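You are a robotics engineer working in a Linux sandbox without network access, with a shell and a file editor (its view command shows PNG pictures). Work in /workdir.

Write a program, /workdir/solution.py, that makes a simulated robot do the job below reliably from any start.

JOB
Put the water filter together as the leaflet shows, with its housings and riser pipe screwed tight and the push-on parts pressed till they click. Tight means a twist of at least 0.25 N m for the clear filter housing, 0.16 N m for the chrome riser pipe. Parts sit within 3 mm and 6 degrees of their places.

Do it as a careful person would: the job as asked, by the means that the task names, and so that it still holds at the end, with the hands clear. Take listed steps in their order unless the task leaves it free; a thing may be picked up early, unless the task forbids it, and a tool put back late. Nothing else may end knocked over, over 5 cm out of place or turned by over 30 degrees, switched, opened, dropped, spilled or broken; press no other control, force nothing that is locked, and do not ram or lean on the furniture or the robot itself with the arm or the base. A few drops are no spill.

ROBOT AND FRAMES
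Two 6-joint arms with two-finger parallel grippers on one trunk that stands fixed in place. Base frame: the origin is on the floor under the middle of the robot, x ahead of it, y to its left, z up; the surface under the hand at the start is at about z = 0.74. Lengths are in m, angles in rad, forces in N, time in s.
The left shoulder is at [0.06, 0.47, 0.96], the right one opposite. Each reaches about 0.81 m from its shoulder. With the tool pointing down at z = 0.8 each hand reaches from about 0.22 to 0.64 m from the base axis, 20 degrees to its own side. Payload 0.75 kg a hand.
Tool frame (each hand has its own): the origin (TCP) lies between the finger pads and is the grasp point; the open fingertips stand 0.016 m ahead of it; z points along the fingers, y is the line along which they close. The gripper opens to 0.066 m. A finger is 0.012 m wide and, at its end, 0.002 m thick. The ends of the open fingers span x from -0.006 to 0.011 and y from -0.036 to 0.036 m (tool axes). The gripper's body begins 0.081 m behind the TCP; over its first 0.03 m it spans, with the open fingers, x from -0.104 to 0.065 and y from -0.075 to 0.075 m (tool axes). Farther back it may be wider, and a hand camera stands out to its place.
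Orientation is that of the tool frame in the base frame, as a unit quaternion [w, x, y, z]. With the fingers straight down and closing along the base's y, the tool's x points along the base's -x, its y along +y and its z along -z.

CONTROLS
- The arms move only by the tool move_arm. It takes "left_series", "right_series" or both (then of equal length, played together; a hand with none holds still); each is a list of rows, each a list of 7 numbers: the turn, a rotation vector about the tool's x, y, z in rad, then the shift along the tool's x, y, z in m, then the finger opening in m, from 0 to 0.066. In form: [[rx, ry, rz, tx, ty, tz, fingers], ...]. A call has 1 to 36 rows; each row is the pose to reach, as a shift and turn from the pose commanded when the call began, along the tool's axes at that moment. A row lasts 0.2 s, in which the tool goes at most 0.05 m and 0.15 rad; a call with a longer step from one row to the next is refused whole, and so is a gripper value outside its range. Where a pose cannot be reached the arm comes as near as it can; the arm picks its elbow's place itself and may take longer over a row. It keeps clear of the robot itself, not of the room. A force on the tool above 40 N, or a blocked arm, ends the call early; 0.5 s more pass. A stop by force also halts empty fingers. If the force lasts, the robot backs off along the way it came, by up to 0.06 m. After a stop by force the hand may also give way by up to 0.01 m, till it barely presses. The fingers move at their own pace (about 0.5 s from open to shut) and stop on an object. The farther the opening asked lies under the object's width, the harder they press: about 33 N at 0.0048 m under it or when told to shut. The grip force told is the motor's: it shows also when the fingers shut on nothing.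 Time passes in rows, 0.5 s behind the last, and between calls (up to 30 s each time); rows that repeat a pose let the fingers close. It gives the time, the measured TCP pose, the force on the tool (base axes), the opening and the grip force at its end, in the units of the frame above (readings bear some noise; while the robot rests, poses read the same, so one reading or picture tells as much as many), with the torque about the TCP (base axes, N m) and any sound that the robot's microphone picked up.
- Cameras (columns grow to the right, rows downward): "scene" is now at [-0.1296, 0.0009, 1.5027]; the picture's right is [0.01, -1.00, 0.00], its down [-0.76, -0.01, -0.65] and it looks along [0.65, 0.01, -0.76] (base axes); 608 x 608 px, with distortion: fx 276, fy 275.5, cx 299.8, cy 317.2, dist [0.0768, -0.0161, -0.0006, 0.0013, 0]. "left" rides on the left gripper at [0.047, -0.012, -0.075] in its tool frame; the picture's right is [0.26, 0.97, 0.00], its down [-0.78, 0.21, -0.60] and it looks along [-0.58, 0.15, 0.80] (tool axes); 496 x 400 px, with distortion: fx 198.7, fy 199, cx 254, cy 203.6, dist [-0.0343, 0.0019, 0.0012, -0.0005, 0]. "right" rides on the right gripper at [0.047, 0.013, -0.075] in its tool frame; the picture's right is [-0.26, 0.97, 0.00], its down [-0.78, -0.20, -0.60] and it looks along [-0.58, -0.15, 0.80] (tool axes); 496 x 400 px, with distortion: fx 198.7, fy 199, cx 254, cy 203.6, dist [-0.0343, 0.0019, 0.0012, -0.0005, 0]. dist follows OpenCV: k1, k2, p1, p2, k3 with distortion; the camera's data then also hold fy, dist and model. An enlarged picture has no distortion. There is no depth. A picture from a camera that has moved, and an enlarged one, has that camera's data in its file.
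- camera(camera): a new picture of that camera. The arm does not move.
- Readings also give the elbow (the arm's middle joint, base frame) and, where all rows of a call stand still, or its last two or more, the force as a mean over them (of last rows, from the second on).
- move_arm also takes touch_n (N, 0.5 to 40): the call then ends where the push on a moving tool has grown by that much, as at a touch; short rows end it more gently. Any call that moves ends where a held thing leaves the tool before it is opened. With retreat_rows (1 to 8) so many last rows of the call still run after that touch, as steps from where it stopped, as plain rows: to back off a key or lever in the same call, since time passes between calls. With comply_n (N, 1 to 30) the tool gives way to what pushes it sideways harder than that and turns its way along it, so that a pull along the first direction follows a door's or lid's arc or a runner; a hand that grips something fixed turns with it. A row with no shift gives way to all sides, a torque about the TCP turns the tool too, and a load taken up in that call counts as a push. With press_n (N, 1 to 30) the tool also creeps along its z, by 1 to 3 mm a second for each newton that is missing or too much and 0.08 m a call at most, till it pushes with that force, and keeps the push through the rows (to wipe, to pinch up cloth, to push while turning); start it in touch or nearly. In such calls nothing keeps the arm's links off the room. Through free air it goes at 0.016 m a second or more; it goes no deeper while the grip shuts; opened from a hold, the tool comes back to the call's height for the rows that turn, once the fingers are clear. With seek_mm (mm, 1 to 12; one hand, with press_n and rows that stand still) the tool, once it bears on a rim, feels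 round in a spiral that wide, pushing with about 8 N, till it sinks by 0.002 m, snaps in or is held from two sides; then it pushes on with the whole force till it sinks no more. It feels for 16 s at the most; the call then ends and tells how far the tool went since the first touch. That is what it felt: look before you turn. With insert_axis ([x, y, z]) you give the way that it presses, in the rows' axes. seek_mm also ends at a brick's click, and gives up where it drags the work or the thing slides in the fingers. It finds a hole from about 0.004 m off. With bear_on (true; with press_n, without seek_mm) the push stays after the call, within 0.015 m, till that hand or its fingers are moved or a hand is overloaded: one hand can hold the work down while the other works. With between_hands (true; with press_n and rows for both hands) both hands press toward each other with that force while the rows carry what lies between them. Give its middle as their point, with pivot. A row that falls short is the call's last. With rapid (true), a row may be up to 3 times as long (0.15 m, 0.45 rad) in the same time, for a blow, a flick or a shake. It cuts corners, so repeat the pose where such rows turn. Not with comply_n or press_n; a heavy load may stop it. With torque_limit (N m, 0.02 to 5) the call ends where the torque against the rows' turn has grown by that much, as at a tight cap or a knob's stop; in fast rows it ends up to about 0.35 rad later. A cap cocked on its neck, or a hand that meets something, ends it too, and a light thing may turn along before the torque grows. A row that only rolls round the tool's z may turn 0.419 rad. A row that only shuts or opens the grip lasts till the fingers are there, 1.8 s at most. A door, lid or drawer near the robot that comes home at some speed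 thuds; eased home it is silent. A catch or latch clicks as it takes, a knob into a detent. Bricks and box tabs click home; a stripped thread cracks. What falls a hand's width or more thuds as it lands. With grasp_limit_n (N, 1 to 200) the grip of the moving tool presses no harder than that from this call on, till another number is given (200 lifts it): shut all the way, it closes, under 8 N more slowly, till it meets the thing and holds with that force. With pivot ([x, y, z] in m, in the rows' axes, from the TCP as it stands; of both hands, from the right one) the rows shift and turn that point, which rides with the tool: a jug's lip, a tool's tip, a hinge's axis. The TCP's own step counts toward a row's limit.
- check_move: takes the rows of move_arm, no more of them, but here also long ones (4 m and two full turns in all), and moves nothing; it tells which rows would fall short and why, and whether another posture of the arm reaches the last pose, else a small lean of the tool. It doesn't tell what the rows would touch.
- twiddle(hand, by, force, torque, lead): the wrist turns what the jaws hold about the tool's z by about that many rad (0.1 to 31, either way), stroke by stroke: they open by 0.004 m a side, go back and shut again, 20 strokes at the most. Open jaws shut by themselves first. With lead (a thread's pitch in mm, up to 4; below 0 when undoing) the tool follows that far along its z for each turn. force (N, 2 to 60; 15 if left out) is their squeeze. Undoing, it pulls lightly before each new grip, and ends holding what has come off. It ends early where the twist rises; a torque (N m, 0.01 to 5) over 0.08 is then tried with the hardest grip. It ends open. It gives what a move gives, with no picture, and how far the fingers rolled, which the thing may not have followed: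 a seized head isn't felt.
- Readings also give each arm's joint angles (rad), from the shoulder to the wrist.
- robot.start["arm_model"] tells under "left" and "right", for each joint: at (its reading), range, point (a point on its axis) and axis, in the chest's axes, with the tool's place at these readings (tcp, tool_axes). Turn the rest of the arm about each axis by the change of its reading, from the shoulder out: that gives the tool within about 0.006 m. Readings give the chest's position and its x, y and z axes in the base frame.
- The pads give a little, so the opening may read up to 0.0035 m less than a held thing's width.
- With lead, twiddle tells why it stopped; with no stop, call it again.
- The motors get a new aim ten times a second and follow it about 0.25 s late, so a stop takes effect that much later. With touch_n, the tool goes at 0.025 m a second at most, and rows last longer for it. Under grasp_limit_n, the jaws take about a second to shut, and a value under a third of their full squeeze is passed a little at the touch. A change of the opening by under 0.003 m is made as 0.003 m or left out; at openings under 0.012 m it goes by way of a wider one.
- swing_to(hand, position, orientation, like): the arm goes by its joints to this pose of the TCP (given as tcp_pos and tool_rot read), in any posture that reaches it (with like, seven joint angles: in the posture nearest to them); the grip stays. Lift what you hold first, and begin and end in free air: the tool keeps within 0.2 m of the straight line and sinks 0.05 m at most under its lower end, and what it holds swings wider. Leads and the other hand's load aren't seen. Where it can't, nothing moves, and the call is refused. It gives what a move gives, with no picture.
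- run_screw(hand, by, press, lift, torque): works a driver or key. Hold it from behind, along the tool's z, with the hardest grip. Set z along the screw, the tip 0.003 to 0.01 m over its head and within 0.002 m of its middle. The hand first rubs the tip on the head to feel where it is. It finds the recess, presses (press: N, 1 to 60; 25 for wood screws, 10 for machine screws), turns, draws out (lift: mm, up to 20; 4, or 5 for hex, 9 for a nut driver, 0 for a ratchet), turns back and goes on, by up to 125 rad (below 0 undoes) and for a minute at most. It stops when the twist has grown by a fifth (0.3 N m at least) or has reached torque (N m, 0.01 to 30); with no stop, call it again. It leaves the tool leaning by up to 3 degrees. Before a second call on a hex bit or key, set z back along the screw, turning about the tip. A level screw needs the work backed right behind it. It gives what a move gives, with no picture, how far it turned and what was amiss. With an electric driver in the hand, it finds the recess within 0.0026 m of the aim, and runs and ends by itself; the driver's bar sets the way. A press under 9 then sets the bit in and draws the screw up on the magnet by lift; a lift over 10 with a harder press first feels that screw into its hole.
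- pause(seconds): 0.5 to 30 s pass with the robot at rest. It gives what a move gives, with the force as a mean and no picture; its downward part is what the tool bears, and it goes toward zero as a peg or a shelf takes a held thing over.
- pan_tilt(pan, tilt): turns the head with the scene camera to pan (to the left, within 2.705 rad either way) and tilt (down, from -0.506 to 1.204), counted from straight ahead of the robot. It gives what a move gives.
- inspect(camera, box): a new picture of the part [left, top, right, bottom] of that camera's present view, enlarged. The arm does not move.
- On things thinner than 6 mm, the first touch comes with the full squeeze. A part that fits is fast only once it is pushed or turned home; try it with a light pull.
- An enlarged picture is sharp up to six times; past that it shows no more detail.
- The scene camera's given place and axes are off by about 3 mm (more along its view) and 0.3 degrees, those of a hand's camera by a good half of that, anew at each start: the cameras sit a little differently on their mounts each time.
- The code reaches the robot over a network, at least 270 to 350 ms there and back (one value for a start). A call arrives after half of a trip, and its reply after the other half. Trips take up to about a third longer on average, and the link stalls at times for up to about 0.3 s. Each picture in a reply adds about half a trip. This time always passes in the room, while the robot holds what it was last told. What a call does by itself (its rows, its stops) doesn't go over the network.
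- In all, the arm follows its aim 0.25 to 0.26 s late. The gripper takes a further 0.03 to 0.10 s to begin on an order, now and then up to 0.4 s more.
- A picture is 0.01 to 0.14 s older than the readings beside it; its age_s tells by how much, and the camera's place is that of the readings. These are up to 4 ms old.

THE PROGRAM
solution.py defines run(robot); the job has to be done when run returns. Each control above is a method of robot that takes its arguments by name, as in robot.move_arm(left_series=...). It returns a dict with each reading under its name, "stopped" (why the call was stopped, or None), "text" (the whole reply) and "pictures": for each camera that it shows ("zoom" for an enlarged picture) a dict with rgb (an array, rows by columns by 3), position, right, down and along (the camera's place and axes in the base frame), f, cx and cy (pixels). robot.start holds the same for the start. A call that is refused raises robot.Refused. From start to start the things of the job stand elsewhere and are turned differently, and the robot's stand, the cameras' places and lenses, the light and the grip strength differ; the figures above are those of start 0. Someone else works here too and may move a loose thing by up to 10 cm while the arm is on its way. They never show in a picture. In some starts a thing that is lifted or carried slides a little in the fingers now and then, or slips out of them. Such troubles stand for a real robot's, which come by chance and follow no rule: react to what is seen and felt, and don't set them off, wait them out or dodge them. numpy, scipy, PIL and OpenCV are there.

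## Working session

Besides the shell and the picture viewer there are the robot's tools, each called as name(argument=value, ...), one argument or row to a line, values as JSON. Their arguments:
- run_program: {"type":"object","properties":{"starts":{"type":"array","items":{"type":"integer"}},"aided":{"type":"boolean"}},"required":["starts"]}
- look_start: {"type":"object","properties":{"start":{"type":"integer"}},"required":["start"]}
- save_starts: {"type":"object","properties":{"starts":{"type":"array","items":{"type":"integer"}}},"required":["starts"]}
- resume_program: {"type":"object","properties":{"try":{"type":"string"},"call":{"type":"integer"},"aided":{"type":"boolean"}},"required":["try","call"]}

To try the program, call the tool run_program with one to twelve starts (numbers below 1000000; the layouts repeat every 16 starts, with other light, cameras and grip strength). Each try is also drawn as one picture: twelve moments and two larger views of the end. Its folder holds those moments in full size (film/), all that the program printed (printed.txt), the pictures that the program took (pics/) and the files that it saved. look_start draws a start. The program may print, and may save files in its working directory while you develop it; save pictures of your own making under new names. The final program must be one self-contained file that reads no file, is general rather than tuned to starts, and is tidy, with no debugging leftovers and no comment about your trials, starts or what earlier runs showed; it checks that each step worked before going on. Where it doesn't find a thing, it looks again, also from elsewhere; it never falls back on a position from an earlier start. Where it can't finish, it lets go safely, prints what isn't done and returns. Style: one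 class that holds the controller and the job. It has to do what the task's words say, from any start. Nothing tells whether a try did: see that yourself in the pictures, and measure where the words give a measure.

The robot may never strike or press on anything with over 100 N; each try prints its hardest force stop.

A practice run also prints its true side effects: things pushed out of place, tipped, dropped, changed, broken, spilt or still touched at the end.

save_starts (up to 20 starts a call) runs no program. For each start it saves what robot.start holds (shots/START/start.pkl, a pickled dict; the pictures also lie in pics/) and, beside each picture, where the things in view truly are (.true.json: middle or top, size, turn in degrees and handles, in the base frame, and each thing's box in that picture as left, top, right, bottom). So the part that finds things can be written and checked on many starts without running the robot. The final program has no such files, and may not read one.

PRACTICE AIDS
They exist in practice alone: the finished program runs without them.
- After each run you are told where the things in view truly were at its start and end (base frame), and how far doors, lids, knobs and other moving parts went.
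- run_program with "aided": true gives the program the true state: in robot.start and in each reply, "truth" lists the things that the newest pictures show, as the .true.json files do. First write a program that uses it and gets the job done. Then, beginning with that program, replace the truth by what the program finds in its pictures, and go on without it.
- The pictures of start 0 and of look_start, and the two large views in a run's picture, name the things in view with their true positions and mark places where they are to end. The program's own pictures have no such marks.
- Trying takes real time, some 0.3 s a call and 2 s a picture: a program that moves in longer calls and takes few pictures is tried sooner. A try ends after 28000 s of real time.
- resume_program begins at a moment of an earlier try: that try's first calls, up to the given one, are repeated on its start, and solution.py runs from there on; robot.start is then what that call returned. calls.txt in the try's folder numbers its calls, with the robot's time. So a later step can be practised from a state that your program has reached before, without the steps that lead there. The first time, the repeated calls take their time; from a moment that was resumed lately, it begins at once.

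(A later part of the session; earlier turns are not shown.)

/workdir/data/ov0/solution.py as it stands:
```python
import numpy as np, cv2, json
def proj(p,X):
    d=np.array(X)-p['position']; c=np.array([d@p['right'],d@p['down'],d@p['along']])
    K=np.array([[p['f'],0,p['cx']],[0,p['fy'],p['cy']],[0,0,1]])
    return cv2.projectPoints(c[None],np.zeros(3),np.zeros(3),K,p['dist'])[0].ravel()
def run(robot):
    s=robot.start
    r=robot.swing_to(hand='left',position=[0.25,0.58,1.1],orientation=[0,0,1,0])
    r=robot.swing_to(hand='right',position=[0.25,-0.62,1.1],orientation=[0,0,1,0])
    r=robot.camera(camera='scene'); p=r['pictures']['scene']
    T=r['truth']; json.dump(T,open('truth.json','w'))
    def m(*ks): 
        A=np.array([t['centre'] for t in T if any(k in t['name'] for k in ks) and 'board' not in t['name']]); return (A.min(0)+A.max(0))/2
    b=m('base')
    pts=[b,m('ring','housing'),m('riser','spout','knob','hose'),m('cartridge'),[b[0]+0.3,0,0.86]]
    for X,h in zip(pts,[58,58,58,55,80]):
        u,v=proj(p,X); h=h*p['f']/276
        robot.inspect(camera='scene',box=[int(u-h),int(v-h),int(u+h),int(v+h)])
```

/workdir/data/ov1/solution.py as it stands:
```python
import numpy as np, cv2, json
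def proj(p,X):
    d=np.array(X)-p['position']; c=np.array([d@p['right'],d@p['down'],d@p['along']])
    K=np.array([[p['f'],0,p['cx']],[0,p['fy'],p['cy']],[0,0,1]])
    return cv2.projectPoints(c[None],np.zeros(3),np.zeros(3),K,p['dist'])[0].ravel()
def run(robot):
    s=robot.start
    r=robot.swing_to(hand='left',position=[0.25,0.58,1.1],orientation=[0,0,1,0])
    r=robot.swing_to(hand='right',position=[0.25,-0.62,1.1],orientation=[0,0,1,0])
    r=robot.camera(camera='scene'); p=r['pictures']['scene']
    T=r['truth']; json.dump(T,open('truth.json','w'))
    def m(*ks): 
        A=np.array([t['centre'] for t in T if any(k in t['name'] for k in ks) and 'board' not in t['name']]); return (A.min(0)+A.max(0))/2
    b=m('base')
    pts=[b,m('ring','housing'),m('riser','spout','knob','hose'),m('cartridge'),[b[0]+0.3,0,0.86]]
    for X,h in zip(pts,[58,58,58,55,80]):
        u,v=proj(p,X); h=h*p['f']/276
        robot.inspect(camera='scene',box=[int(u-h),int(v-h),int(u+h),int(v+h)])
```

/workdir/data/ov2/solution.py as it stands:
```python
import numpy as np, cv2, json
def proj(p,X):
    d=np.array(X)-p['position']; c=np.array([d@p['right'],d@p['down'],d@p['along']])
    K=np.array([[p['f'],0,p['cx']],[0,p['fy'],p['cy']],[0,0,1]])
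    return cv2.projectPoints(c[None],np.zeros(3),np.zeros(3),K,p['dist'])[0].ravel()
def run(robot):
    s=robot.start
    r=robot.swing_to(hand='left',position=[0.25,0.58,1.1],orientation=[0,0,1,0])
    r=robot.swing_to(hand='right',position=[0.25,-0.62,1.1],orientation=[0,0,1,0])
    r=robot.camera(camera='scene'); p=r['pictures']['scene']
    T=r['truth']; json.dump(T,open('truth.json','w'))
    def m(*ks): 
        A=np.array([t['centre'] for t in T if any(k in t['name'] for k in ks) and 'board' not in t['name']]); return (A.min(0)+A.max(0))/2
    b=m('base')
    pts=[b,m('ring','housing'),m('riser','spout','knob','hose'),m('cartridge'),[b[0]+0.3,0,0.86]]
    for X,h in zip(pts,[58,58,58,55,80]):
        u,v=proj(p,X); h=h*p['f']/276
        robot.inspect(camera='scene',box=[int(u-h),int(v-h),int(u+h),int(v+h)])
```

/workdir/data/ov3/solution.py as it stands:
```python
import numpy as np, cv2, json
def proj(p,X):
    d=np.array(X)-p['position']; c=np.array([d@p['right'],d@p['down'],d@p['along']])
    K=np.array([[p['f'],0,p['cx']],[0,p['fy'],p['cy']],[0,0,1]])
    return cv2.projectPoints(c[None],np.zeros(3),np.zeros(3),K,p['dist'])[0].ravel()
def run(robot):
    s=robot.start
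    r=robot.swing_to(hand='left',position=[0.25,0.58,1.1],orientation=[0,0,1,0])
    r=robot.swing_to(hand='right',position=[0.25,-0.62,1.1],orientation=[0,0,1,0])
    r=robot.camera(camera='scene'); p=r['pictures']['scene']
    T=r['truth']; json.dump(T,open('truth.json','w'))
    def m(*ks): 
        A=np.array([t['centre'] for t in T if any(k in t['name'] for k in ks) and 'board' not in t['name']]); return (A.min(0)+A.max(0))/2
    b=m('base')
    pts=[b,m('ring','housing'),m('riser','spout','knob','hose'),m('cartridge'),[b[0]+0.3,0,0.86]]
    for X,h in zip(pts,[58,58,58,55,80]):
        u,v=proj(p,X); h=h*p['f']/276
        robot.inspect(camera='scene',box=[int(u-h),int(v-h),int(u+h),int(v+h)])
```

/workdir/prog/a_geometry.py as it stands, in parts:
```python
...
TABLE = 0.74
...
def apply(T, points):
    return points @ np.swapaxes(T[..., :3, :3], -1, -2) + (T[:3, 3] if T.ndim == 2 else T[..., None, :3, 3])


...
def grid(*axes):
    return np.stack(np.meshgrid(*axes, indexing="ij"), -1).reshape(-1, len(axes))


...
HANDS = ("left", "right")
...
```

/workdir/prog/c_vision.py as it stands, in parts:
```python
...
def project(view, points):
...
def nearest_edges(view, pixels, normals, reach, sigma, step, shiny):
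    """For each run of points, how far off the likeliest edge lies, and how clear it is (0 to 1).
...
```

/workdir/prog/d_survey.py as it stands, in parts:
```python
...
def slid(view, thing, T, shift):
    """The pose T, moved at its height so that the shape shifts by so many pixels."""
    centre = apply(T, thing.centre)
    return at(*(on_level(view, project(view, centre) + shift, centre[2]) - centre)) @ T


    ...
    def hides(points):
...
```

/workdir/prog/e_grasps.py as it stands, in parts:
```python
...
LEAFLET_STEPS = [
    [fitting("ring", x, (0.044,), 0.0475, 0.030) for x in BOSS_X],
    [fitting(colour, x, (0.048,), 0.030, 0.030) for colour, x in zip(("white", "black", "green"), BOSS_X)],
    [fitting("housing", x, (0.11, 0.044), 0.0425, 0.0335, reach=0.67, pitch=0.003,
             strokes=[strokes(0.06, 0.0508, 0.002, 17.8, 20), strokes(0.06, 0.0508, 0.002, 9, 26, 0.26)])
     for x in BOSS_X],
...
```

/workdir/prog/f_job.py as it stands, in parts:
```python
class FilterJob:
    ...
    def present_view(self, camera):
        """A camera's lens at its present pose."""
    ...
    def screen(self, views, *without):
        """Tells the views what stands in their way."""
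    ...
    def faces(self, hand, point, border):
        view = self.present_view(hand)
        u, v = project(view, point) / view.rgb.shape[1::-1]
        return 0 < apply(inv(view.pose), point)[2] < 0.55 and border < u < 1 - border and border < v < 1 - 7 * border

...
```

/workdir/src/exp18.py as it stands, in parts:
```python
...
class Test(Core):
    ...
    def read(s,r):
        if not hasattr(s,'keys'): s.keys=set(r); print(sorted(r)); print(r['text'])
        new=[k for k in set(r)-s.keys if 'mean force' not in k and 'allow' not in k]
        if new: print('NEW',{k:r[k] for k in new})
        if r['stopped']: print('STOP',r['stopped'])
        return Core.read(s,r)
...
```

```bash
cd /workdir && wc -l solution.py && awk 'length>130 {print FILENAME": "FNR": "$0}' prog/*.py && cat build.sh && ls runs | tail -5
```

```text
1855 solution.py
prog/c_vision.py: 98:                 found, clear = nearest_edges(view, pixels + x[6 + 2 * k:8 + 2 * k], normals, reach, sigma, step, thing.colour == "chrome")
prog/c_vision.py: 186:     coarse = grid(0.98 - (np.arange(size[1] // 10) * 10 + 4.5) * step, 0.68 - (np.arange(size[0] // 10) * 10 + 4.5) * step, [TABLE])
prog/d_survey.py: 199:                 guesses.append(slid(view, thing, U, project(view, apply(T, thing.centre)) - project(view, apply(U, thing.centre))))
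prog/f_job.py: 15:         self.steps = [[SimpleNamespace(**vars(step), part=None, turned=0, fast=False, done=False) for step in group] for group in LEAFLET_STEPS]
prog/f_job.py: 366:         elif camera in HANDS and (not self.faces(camera, point, 0.08) or self.screen([self.present_view(camera)])[0].hides(point[None])):
prog/z_dev.py: 6: KEY = {'base': 'base', 'ring': 'ring', 'white s': 'white', 'black': 'black', 'green m': 'green', 'clear': 'housing', 'riser': 'riser',
prog/z_dev.py: 25:                 new = r['truth']; DEV.truth = new + [t for t in DEV.truth if not any(t['name'] == a['name'] and (norm(np.subtract(t['centre'], a['centre'])) < .03 or tkind(t) not in ('ring', 'housing')) for a in new)]
prog/z_dev.py: 27:             if r.get('stopped') or 'out of reach' in r['text']: log('STOP', name, r.get('stopped'), '|', ' '.join(l for l in r['text'].split('\n') if 'reach' in l or 'stop' in l)[:400])
prog/z_dev.py: 36:     return 'd=%s%s tilt %d/%d' % ((c - t['centre'] - e) * 1000, '' if B else '(abs)', np.degrees(np.arccos(min(T[2, 2], 1))), t['tilt'])
prog/z_dev.py: 43:     return ' '.join('%s t%d y%d' % (np.round(p * 1000), t['tilt'], np.degrees(wrap(np.radians(t['yaw'] - B[0]['yaw'])))) for p, t in L if norm(p[:2]) < .2 and abs(p[1]) < .07 and norm(t['centre'] - P[:3, 3]) < .06)
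prog/z_dev.py: 49:         for p in seen_edges(v, thing, T)[1][:, 1::2].reshape(-1, 2): cv2.circle(im, (int(round((p[0] + .5) * k - .5)), int(round((p[1] + .5) * k - .5))), 1, (255, 0, 255), -1)
prog/z_dev.py: 50:         c = apply(T, thing.centre); half = min(max(1.5 * thing.radius, .045) * scale_at(v, c) * k, 600); u = project(v, c) * k; s = size / 2 / half
prog/z_dev.py: 51:         ims.append(cv2.warpAffine(cv2.GaussianBlur(im, (0, 0), max(.3, .35 / s)), np.array([[s, 0, size / 2 - s * u[0]], [0, s, size / 2 - s * u[1]]]), (size, size)))
prog/z_dev.py: 52:     os.makedirs('ov', exist_ok=True); cv2.imwrite('ov/%04d_%s.jpg' % (DEV.n, tag), np.hstack(ims)[..., ::-1], [cv2.IMWRITE_JPEG_QUALITY, 88])
prog/z_dev.py: 67:     if name != 'BASE': log('track', name, ''.join(v.camera[0] for v in views), 'q%.2f n%d' % (r.quality, r.count), 'off', np.int32(r.offset[:3] * 1000), r.offset[3:] * 1000, vs_truth(name, r.pose), on_base(name, r.pose))
prog/z_dev.py: 75:     r = _large(view, paints, thing, span); log('large', ([k for k, v in NAMED.items() if v is thing] + ['BASE'])[0], '%.2f' % r[0], '' if r[1] is None else (r[1][:2, 3] * 1000, round(np.degrees(bearing(r[1][:3, 0])))))
prog/z_dev.py: 78: def desc(G): return 'lean%.1f%s az%.1f z%.0f' % (np.arccos(np.clip(-G[2, 2], -1, 1)), 'u' if G[2, 0] > 0 else 'd', bearing(G[:3, 2]), G[2, 3] * 1000)
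prog/z_dev.py: 83:         if not ok or CFG.get('sight', 0) or norm(f.offset[3:]) > .002: log('sight', view.camera, ok, 'q%.2f n%d' % (f.quality, f.count), 'off', f.offset * 1000)
prog/z_dev.py: 86:         super().calibrate(hand); log('cal', hand, s.state[SLOTS[hand]] * 1000, 'base', s.state[:3] * 1000, vs_truth('base', s.base(), SimpleNamespace(centre=.024 * UP)))
prog/z_dev.py: 89:         log('PLAN', p.part.kind, p.step.x, p.hand, '%.1f' % p.cost, desc(p.grasp), 'spin %.2f' % p.spin, 'rest' if p.rest is not None else '', '%.1fs' % (time.process_time() - t)); return p
prog/z_dev.py: 105:         super().press(hand, T, newtons); log('press', newtons, 'dz', (s.tool(hand)[:3, 3] - T[:3, 3]) * 1000, 'F', np.array(s.reading[hand + '_ft_force']), 'op', s.reading[hand + '_opening'])
prog/z_dev.py: 113:         if norm(m) > 2 * tolerance: log('unsettled', m * 1000, 'tol', tolerance * 1000, 'q', np.round(s.arms[hand].q * 100), 'err', (s.arms[hand].q - s.joints(hand, T)) * 1000, 'bias', s.arms[hand].bias * 1000, 'lead', (s.arms[hand].command - s.arms[hand].q - slack(hand, s.arms[hand].q)[0]) * 1000)
prog/z_dev.py: 117:         log('=== ADVANCE', steps[0].kind, 'cpu %.0f' % time.process_time(), *[(t['centre'], t['yaw']) for t in DEV.truth if tkind(t) == 'base'])
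prog/z_dev.py: 122:             d = U(open(CFG['resume'], 'rb')).load(); vars(s).update(d); DEV.n = int(os.path.basename(CFG['resume'])[:4]); s.note(s.robot.r.pause(seconds=.5)); DEV.n += 1
prog/z_dev.py: 124:             for new, old in zip(sum(LEAFLET_STEPS, []), sum(s.steps, [])): vars(old).update({'turned': 0, 'fast': False, **vars(old), **vars(new)})
prog/z_dev.py: 125:             for arm in s.arms.values(): vars(arm).update({"halted": False, "unlucky": [], "white": np.array([1.5, 1.5, 1.5]), **vars(arm)})
prog/z_dev.py: 145:     job = DEV.job = Dev.__new__(Dev) if CFG.get('resume') else Dev(Proxy(robot)); DEV.quiet = 0; job.robot = Proxy(robot); job.snapped = False
prog/z_dev.py: 155:     log('END cpu %.0f mem %d' % (time.process_time(), resource.getrusage(0).ru_maxrss / 1000), 'undone', [s.kind for s in sum(job.steps, []) if not s.done])
#!/bin/bash
# build.sh dev '{"until":"white"}' | build.sh final
cd /workdir
if [ "$1" = dev ]; then
  echo "${2:-{\}}" > cfg.json
  (echo "import os; os.environ['OMP_NUM_THREADS']=os.environ['OPENBLAS_NUM_THREADS']='1'"; cat prog/[a-f]_*.py prog/z_dev.py) > solution.py
else cat prog/[a-f]_*.py > solution.py; fi
python3 -m py_compile solution.py
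047_start40
047_start42
047_start45
048_start36
049_start36
```

```bash
cd /workdir && cp -r prog bak/prog_050 && python3 - <<'E'
import re
def rep(f,a,b):
    s=open(f).read(); assert s.count(a)==1,(f,a,s.count(a)); open(f,'w').write(s.replace(a,b))
rep('prog/c_vision.py','''                found, clear = nearest_edges(view, pixels + x[6 + 2 * k:8 + 2 * k], normals, reach, sigma, step, thing.colour == "chrome")''',
'''                shifted = pixels + x[6 + 2 * k:8 + 2 * k]
                found, clear = nearest_edges(view, shifted, normals, reach, sigma, step, thing.colour == "chrome")''')
rep('prog/c_vision.py','''    coarse = grid(0.98 - (np.arange(size[1] // 10) * 10 + 4.5) * step, 0.68 - (np.arange(size[0] // 10) * 10 + 4.5) * step, [TABLE])''',
'''    along, across = ((np.arange(count // 10) * 10 + 4.5) * step for count in (size[1], size[0]))
    coarse = grid(0.98 - along, 0.68 - across, [TABLE])''')
rep('prog/d_survey.py','''                guesses.append(slid(view, thing, U, project(view, apply(T, thing.centre)) - project(view, apply(U, thing.centre))))''',
'''                shift = project(view, apply(T, thing.centre)) - project(view, apply(U, thing.centre))
                guesses.append(slid(view, thing, U, shift))''')
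rep('prog/f_job.py','''        self.steps = [[SimpleNamespace(**vars(step), part=None, turned=0, fast=False, done=False) for step in group] for group in LEAFLET_STEPS]''',
'''        self.steps = [[SimpleNamespace(**vars(step), part=None, turned=0, fast=False, done=False) for step in group]
                      for group in LEAFLET_STEPS]''')
rep('prog/f_job.py','''        elif camera in HANDS and (not self.faces(camera, point, 0.08) or self.screen([self.present_view(camera)])[0].hides(point[None])):''',
'''        elif camera in HANDS and (not self.faces(camera, point, 0.08)
                                  or self.screen([self.present_view(camera)])[0].hides(point[None])):''')
E
sed -n 85,112p prog/c_vision.py; sed -n 180,196p prog/c_vision.py; sed -n 188,206p prog/d_survey.py
```

```text
    belief = np.diag(np.r_[np.zeros(6), np.repeat([(view.play * scale) ** -2 for view, scale in zip(views, scales)], 2)])
    belief[:6, :6] = inv(prior)
    x = np.zeros(len(belief))
    if guess is not None:
        x[:6] = size_of(about(-centre, guess @ inv(T)))
    for reach, sigma in ((0, 2),) * bool(shifts) + FIT_ROUNDS:
        rows = []
        for k in range(len(views)) if reach else shifts:
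            view, step = views[k], max(1.0, 0.0004 * scales[k])
            points, pixels, normals, _ = seen_edges(view, thing, about(centre, nudge(x)) @ T)
            if len(points) < 4:
                continue
            if reach:
                shifted = pixels + x[6 + 2 * k:8 + 2 * k]
                found, clear = nearest_edges(view, shifted, normals, reach, sigma, step, thing.colour == "chrome")
            else:
                found, clear = normals.mean(1) @ shifts[k], np.full(len(points), 0.5)
            pull = np.stack([((project(view, points + 1e-5 * way) - pixels) * normals).sum(2) / 1e-5 for way in np.eye(3)], -1)
            J = np.zeros((len(points), len(x)))
            J[:, :6] = np.concatenate([np.cross(points - centre - x[3:6], pull), pull], -1).mean(1)
            J[:, 6 + 2 * k:8 + 2 * k] = normals.mean(1)
            rows.append((J / step, found / step, clear))
        if not rows:
            return SimpleNamespace(pose=T, centre=centre, offset=np.zeros(6), cov=prior, quality=0.0, count=0)
        J, found, clear = (np.concatenate(column) for column in zip(*rows))
        change, miss = np.zeros(len(x)), found * bool(reach)
        for _ in range(5):
            weight = clear / (miss ** 2 + sigma ** 2 / 4) / 4


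def plan_view(views):
    """Joins pictures of one camera into one that looks straight down on the table."""
    eye, step, size = views[0].pose[:3, 3], 0.0008, (1700, 1000)
    plan = as_view({"rgb": None, "position": eye, "right": [0, -1, 0], "down": [-1, 0, 0], "along": [0, 0, -1],
                    "f": (eye[2] - TABLE) / step, "cx": (0.68 - eye[1]) / step, "cy": (0.98 - eye[0]) / step})
    along, across = ((np.arange(count // 10) * 10 + 4.5) * step for count in (size[1], size[0]))
    coarse = grid(0.98 - along, 0.68 - across, [TABLE])
    plan.rgb, total = np.zeros((*size[::-1], 3), np.uint8), np.zeros(size[::-1], np.float32)
    for view in views:
        pixels = cv2.resize(project(view, coarse).reshape(size[1] // 10, -1, 2).astype(np.float32), size)
        border = np.minimum(pixels, np.float32(view.rgb.shape[1::-1]) - pixels).min(2)
        weight = np.clip(border - 3, 0, 1 if view is views[-1] else 40) ** 2
        part, shared = cv2.remap(view.rgb, pixels, None, cv2.INTER_CUBIC), (total * weight)[::8, ::8] > 0
        gain = np.median((plan.rgb[::8, ::8][shared] + 1.0) / (part[::8, ::8][shared] + 1.0)) if shared.any() else 1
        plan.rgb = cv2.blendLinear(plan.rgb, cv2.convertScaleAbs(part, alpha=gain), total, weight)
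        poses, lying = [], at(z=TABLE + 0.008) @ laid(thing, turn)
        for heading in np.arange(0, span + 1e-6, min(0.011 / thing.radius, 0.26)):
            middle = apply(rz(heading) @ lying, thing.painted.mean(0))
            poses.append(at(*(on_level(view, seed, middle[2]) - middle)) @ rz(heading) @ lying)
        guesses, matches = [], search(view, thing, poses, 1.3 * thing.radius * scale, coarse, paints)
        opposite = [match for match in matches if match[1][:3, 2] @ matches[0][1][:3, 2] < -0.8]
        for _, T, shift in matches[:3] + opposite[:2]:
            T = slid(view, thing, T, shift)
            level = set_down(thing, T, heights)
            uneven = np.ptp(heights[cells(apply(level, thing.hull))]) > 0.002
            for U in [level, toppled(thing, level, heights)] if uneven else [level]:
                shift = project(view, apply(T, thing.centre)) - project(view, apply(U, thing.centre))
                guesses.append(slid(view, thing, U, shift))
        score, T = best_fit(views, paints, thing, guesses, resting_prior(0.005, 0.004, 0.08))
        best = max(best, ((score + 0.35 * (thing.colour == "chrome")) * likely, T), key=lambda match: match[0])
    return best


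SIGHT_LINE = np.r_[np.arange(1.5, 30, 1.5), np.geomspace(30, 500, 45)][:, None, None] / 1000
```

```bash
cd /workdir && python3 - <<'E'
def rep(f,a,b):
    s=open(f).read(); assert s.count(a)==1,(f,a,s.count(a)); open(f,'w').write(s.replace(a,b))
rep('prog/d_survey.py','''                shift = project(view, apply(T, thing.centre)) - project(view, apply(U, thing.centre))
                guesses.append(slid(view, thing, U, shift))''','''                back = project(view, apply(T, thing.centre)) - project(view, apply(U, thing.centre))
                guesses.append(slid(view, thing, U, back))''')
E
sed -n 196,200p prog/c_vision.py; grep -n "def along\|def across\|def back\b" prog/*.py; ./build.sh dev '{}' && cat tmp/dry.py | head -40
```

```text
        plan.rgb = cv2.blendLinear(plan.rgb, cv2.convertScaleAbs(part, alpha=gain), total, weight)
        total += weight
    plan.rgb[total == 0] = UNSEEN
    return plan
exec(open('/workdir/tmp/lib.py').read())
START=pickle.load(open(sorted(glob.glob('/workdir/shots/*/start.pkl'))[0],'rb'))
def desc(G):
    z=G[:3,2]; return 'b%.1f%s'%(np.arccos(np.clip(-z[2],-1,1)),'u' if G[2,0]>0 else 'd')
def setup(i,jit=None):
    D=load(i); J=FilterJob(SimpleNamespace(start=START,Refused=KeyError)); sv=pickle.load(open(f'tmp/sv{i}.pkl','rb')); d=dict(sv)
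    J.props=[SimpleNamespace(shape=s,pose=d[k]) for k,s in (('leaflet',LEAFLET),('gboard',GREEN_BOARD),('bboard',BEIGE_BOARD))]
    J.shift_base(d['base'],0); J.front=min(d['gboard'][0,3],d['bboard'][0,3])-.135; H=relief(J.props)
    TR=[t for t in D['truth']]; TR+=list({t['name']:t for v in D['views'] for t in v[2] if t['name'] not in [a['name'] for a in TR]}.values())
    e=(d['base'][:3,3]-[t for t in TR if kind(t)=='base'][0]['centre'])*[1,1,0]; sv=[a for a in sv]
    for p in J.parts:
        k=[n for n,a in enumerate(sv) if a[0]==p.kind][0]; T=sv.pop(k)[1]; c=apply(T,p.shape.centre); L=[t for t in TR if kind(t)==p.kind]
        if L and p.kind not in('ring','housing'):
            t=L[0]
            if norm(t['centre']+e-c)>.015 or abs(np.degrees(np.arccos(T[2,2]))-t['tilt'])>20:
                R=rz(np.radians(t['yaw']))@ry(np.radians(t['tilt'])); T=at(*(t['centre']+e-apply(R,p.shape.centre)))@R
        p.pose=set_down(p.shape,T,H)
    return J
def dry(J,tag):
    out=[]; t0=time.process_time()
    for n in range(6):
        d=J.plan_drag()
        if not d: break
        out.append('drag(%d,%.2f,%s)'%(*d[:2],d[2][0])); J.shift_base(J.base()@about(np.array([-d[0]*PIVOT_X,0,0]),rz(d[1])),0)
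    out.append('rc%.1f'%J.reach_cost(J.base()[None])[0])
    for grp in J.steps:
        for n in range(9):
            steps=[s for s in grp if not s.done]
            if not steps: break
            try: p=J.next_plan(steps)
            except RuntimeError as e: out.append('FAIL:'+steps[0].kind); steps[0].done=True; continue
            out.append('%s%s%s%.1f'%(p.part.kind[:3],p.hand[0].upper(),'>' if p.rest is not None else ':',p.cost)+(desc(p.grasp) if '-v' in sys.argv else ''))
            if p.rest is not None: p.part.pose=p.rest@rz(p.spin); continue
            st=p.step; p.part.seat=at(st.x,0,st.rest)@rz(p.spin); J.things()
            for how in st.strokes:
                try: h,g,a,b=J.plan_strokes(p.part,how); out[-1]+='[%s%s %.1f]'%(h[0],desc(g),b)
                except RuntimeError: out[-1]+='[FAIL]'
            p.part.seat=at(st.x,0,st.seat); st.done=True
    print(tag,' '.join(out),'%.0fs'%(time.process_time()-t0),flush=True)
if __name__=='__main__':
```

```bash
cd /workdir && nproc && tail -5 tmp/dry.py && (time (seq 0 15 | xargs -P 3 -n 2 timeout 520 python tmp/dry.py) ) 2>&1 | cut -c1-420
```

```text
2
                except RuntimeError: out[-1]+='[FAIL]'
            p.part.seat=at(st.x,0,st.seat); st.done=True
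    print(tag,' '.join(out),'%.0fs'%(time.process_time()-t0),flush=True)
if __name__=='__main__':
    for i in [int(a) for a in sys.argv[1:] if a!='-v']: dry(setup(i),i)
4 drag(-1,0.36,r) rc2.8 rinL:0.6 rinL:0.9 rinL:1.7 whiR:1.0 blaR:0.2 greR:0.2 houL:0.7[lb0.8d 0.5][lb0.8d 0.5] houL:0.6[rb0.6d 1.4][rb0.6d 1.4] houL:0.6[rb0.2d 1.8][rb0.2d 1.8] conR>6.4 conL:2.8 risR:2.5[rb0.2d 1.4][rb0.8d 0.7] spoR:3.5 knoR:0.8 5s
5 drag(-1,-0.42,r) rc1.2 rinL:0.8 rinL:1.3 rinL>5.3 rinR:1.3 blaR:0.2 greR:0.2 whiR:1.3 houL:1.4[rb0.4d 1.4][rb0.4d 1.4] houL:0.6[lb0.4d 1.8][lb0.4d 1.8] houL>2.0 houR:0.6[rb0.6u 0.5][rb0.6u 0.5] conR:3.4 risR:1.7[lb0.4d 2.4][lb0.8d 0.7] spoR:1.7 knoR:1.0 4s
0 rc1.2 rinL:0.5 rinL:0.5 rinL:1.4 blaR:0.2 greR:0.3 whiR:2.5 houL:0.6[lb0.6u 1.0][lb0.6u 1.0] houL:1.6[lb0.0d 2.4][lb0.0d 2.4] houL:2.1[lb0.0d 1.4][lb0.0d 1.4] conR>6.5 conL:3.4 risR:2.6[lb0.2u 1.0][lb0.8d 1.0] spoR>7.0 spoR:0.1 knoR:0.9 10s
6 rc0.6 rinL:0.4 rinL:0.9 rinL:1.2 whiR:0.2 blaR:0.1 greR:0.1 houL:0.6[rb0.0d 3.2][rb0.0d 3.2] houL:0.4[lb0.0d 2.4][lb0.0d 2.4] houL:0.4[lb0.0d 4.4][lb0.0d 4.4] conR>7.8 conL:3.4 risR:1.7[rb0.2d 1.4][rb0.8d 0.7] spoR:3.1 knoR:0.8 5s
1 rc0.6 rinL:1.3 rinL:1.3 rinL:1.3 whiR:0.3 blaR:0.2 greR:0.0 houL:0.6[rb0.0d 2.4][rb0.0d 2.4] houL:0.6[rb0.4d 1.8][rb0.4d 1.8] houL:0.6[lb0.6d 1.0][lb0.6d 1.0] conR>4.3 conL:1.2 risR:2.1[rb0.2d 1.4][rb0.8d 0.7] spoR:2.3 knoR:0.8 5s
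2 drag(-1,-0.30,l) drag(1,-0.36,r) rc1.2 rinL:1.0 rinL:0.1 rinL:4.2 whiR:0.2 blaR:0.2 greR:0.3 houL:1.3[rb0.6d 1.4][rb0.6d 1.4] houL:0.5[lb0.2d 1.0][lb0.2d 1.0] houL>2.4 houR:0.6[rb0.6d 0.7][rb0.6d 0.7] conR:3.7 risR:1.2[rb0.8u 0.5][rb1.0d 0.5] spoR>8.9 spoR>3.7 spoR:0.3 knoR:1.1 16s
7 drag(-1,-0.60,l) rc0.1 rinL:1.3 rinL:0.7 rinL:0.7 whiR:0.4 blaR:0.2 greR:0.2 houL:1.0[rb0.6d 0.7][rb0.6d 0.7] houL:0.6[lb0.4d 2.4][lb0.4d 2.4] houL:0.4[lb0.2d 3.2][lb0.2d 3.2] conR:2.2 risR:1.9[lb0.2d 1.0][lb0.8d 0.7] spoR:5.6 knoR:1.1 4s
8 rc2.3 rinL:0.2 rinL:1.8 rinL>4.0 rinR:1.7 whiR:0.2 blaR:0.2 greR:1.2 houL:1.2[rb0.4d 2.4][rb0.4d 2.4] houL:0.6[rb0.4d 1.4][rb0.4d 1.4] houL>2.4 houR:0.6[rb0.6u 0.5][rb0.6u 0.5] conR>5.9 conR:2.4 risR:3.0[rb0.0d 1.0][rb0.8d 1.0] spoR:2.5 knoR:0.8 5s
3 drag(-1,0.12,r) drag(1,0.60,r) rc3.8 rinL:0.8 rinL:2.1 rinL:1.7 greR:0.3 whiR:0.2 blaR:4.3 houL:1.2[rb0.0d 2.4][rb0.0d 2.4] houL:0.7[rb0.4d 1.0][rb0.4d 1.0] houL:4.3[lb0.6d 0.7][lb0.6d 0.7] conR:5.0 risR>4.9 risL:0.2[lb0.6d 1.0][lb0.8d 0.5] spoR>4.3 spoL:0.4 knoR>3.0 knoL:1.1 7s
9 drag(-1,-0.18,l) rc1.2 rinL:1.7 rinL:1.3 rinL:0.7 greR:0.2 blaR:0.1 whiR:0.2 houL:0.6[rb0.4d 1.8][rb0.4d 1.8] houL:0.5[lb0.4d 2.4][lb0.4d 2.4] houL>1.8 houR:0.6[rb0.6d 0.7][rb0.6d 0.7] conR:2.1 risR:1.2[rb0.8d 0.5][rb1.0d 0.5] spoR>3.6 spoR:0.3 knoR:1.1 11s
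12 drag(-1,-0.12,r) rc1.2 rinL:0.7 rinL:0.2 rinL:4.0 whiR:0.2 blaR:0.1 greR:0.2 houL:0.7[rb0.4d 1.8][rb0.4d 1.8] houL:0.6[lb0.4d 1.8][lb0.4d 1.8] houL>4.4 houR:0.6[rb0.8d 0.7][rb0.8d 0.7] conR:4.0 risR:2.1[rb0.0u 1.4][lb0.8d 1.0] spoR:2.1 knoR:0.9 4s
14 drag(1,-0.18,l) rc0.4 rinL:1.3 rinL:1.1 rinL:1.2 whiR:0.2 blaR:0.2 greR:0.1 houL:1.2[rb0.6d 1.0][rb0.6d 1.0] houL:0.6[rb0.4d 1.0][rb0.4d 1.0] houL:1.0[lb0.0d 1.0][lb0.0d 1.0] conR:2.7 risR:2.4[lb0.2d 1.0][lb0.8d 0.7] spoR:2.3 knoR:0.9 4s
13 rc0.0 rinL:0.9 rinL:0.5 rinL:1.4 whiR:0.3 blaR:0.2 greR:0.2 houL:1.2[rb0.4d 1.4][rb0.4d 1.4] houL:0.6[lb0.4d 1.0][lb0.4d 1.0] houL:0.8[lb0.2d 1.0][lb0.2d 1.0] conR:4.5 risR>7.2 risL:1.7[lb0.2d 1.0][lb0.8d 1.0] spoR:3.2 knoR:1.0 5s
10 drag(1,0.12,l) rc2.4 rinL:0.3 rinL:0.5 rinL:0.8 greR:0.9 blaR:0.2 whiR:0.2 houL:0.6[lb0.6u 1.0][lb0.6u 1.0] houL>5.7 houL:0.7[lb0.0d 3.2][lb0.0d 3.2] houL:4.6[lb0.0d 1.8][lb0.0d 1.8] conR:2.9 risR>3.4 risL:0.5[lb0.6d 0.7][lb1.0d 0.5] spoR>14.4 spoR>8.9 spoL:3.2 knoR>3.5 knoL:1.9 19s
11 rc1.2 rinL:0.3 rinL:0.7 rinL:0.8 blaR:0.3 greR:0.2 whiR>1.1 whiL:0.1 houL:0.5[lb0.2d 1.0][lb0.2d 1.0] houL:0.5[rb0.6d 1.8][rb0.6d 1.8] houL>1.8 houL:0.5[lb0.0u 1.8][lb0.0u 1.8] conR>5.1 conL:2.0 risR:3.5[rb0.2d 1.4][rb0.8d 0.7] spoR:4.4 knoR:0.9 6s
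15 rc2.4 rinL:0.2 rinL:0.5 rinL:0.7 blaR:0.3 whiR:0.2 greR>1.7 greL:0.0 houL:0.6[rb0.4d 1.8][rb0.4d 1.8] houL:0.5[lb0.0d 4.4][lb0.0d 4.4] houL:0.7[lb0.0d 2.4][lb0.0d 2.4] conR:2.9 risR>2.8 risL:0.1[lb0.2u 1.4][lb0.8d 1.0] spoR>5.3 spoL:1.9 knoR>2.4 knoL:0.8 10s

real	1m4.066s
user	1m58.444s
sys	0m5.044s
```

```bash
cd /workdir && ./build.sh final && awk 'length>130' solution.py | wc -l && wc -l solution.py && grep -n "truth\|open(\|pickle\|os\." solution.py | head; cp solution.py bak/solution_050.py; free -m
```

```text
0
1860 solution.py
               total        used        free      shared  buff/cache   available
Mem:            3984         372        3167          13         704        3612
Swap:              0           0           0
```

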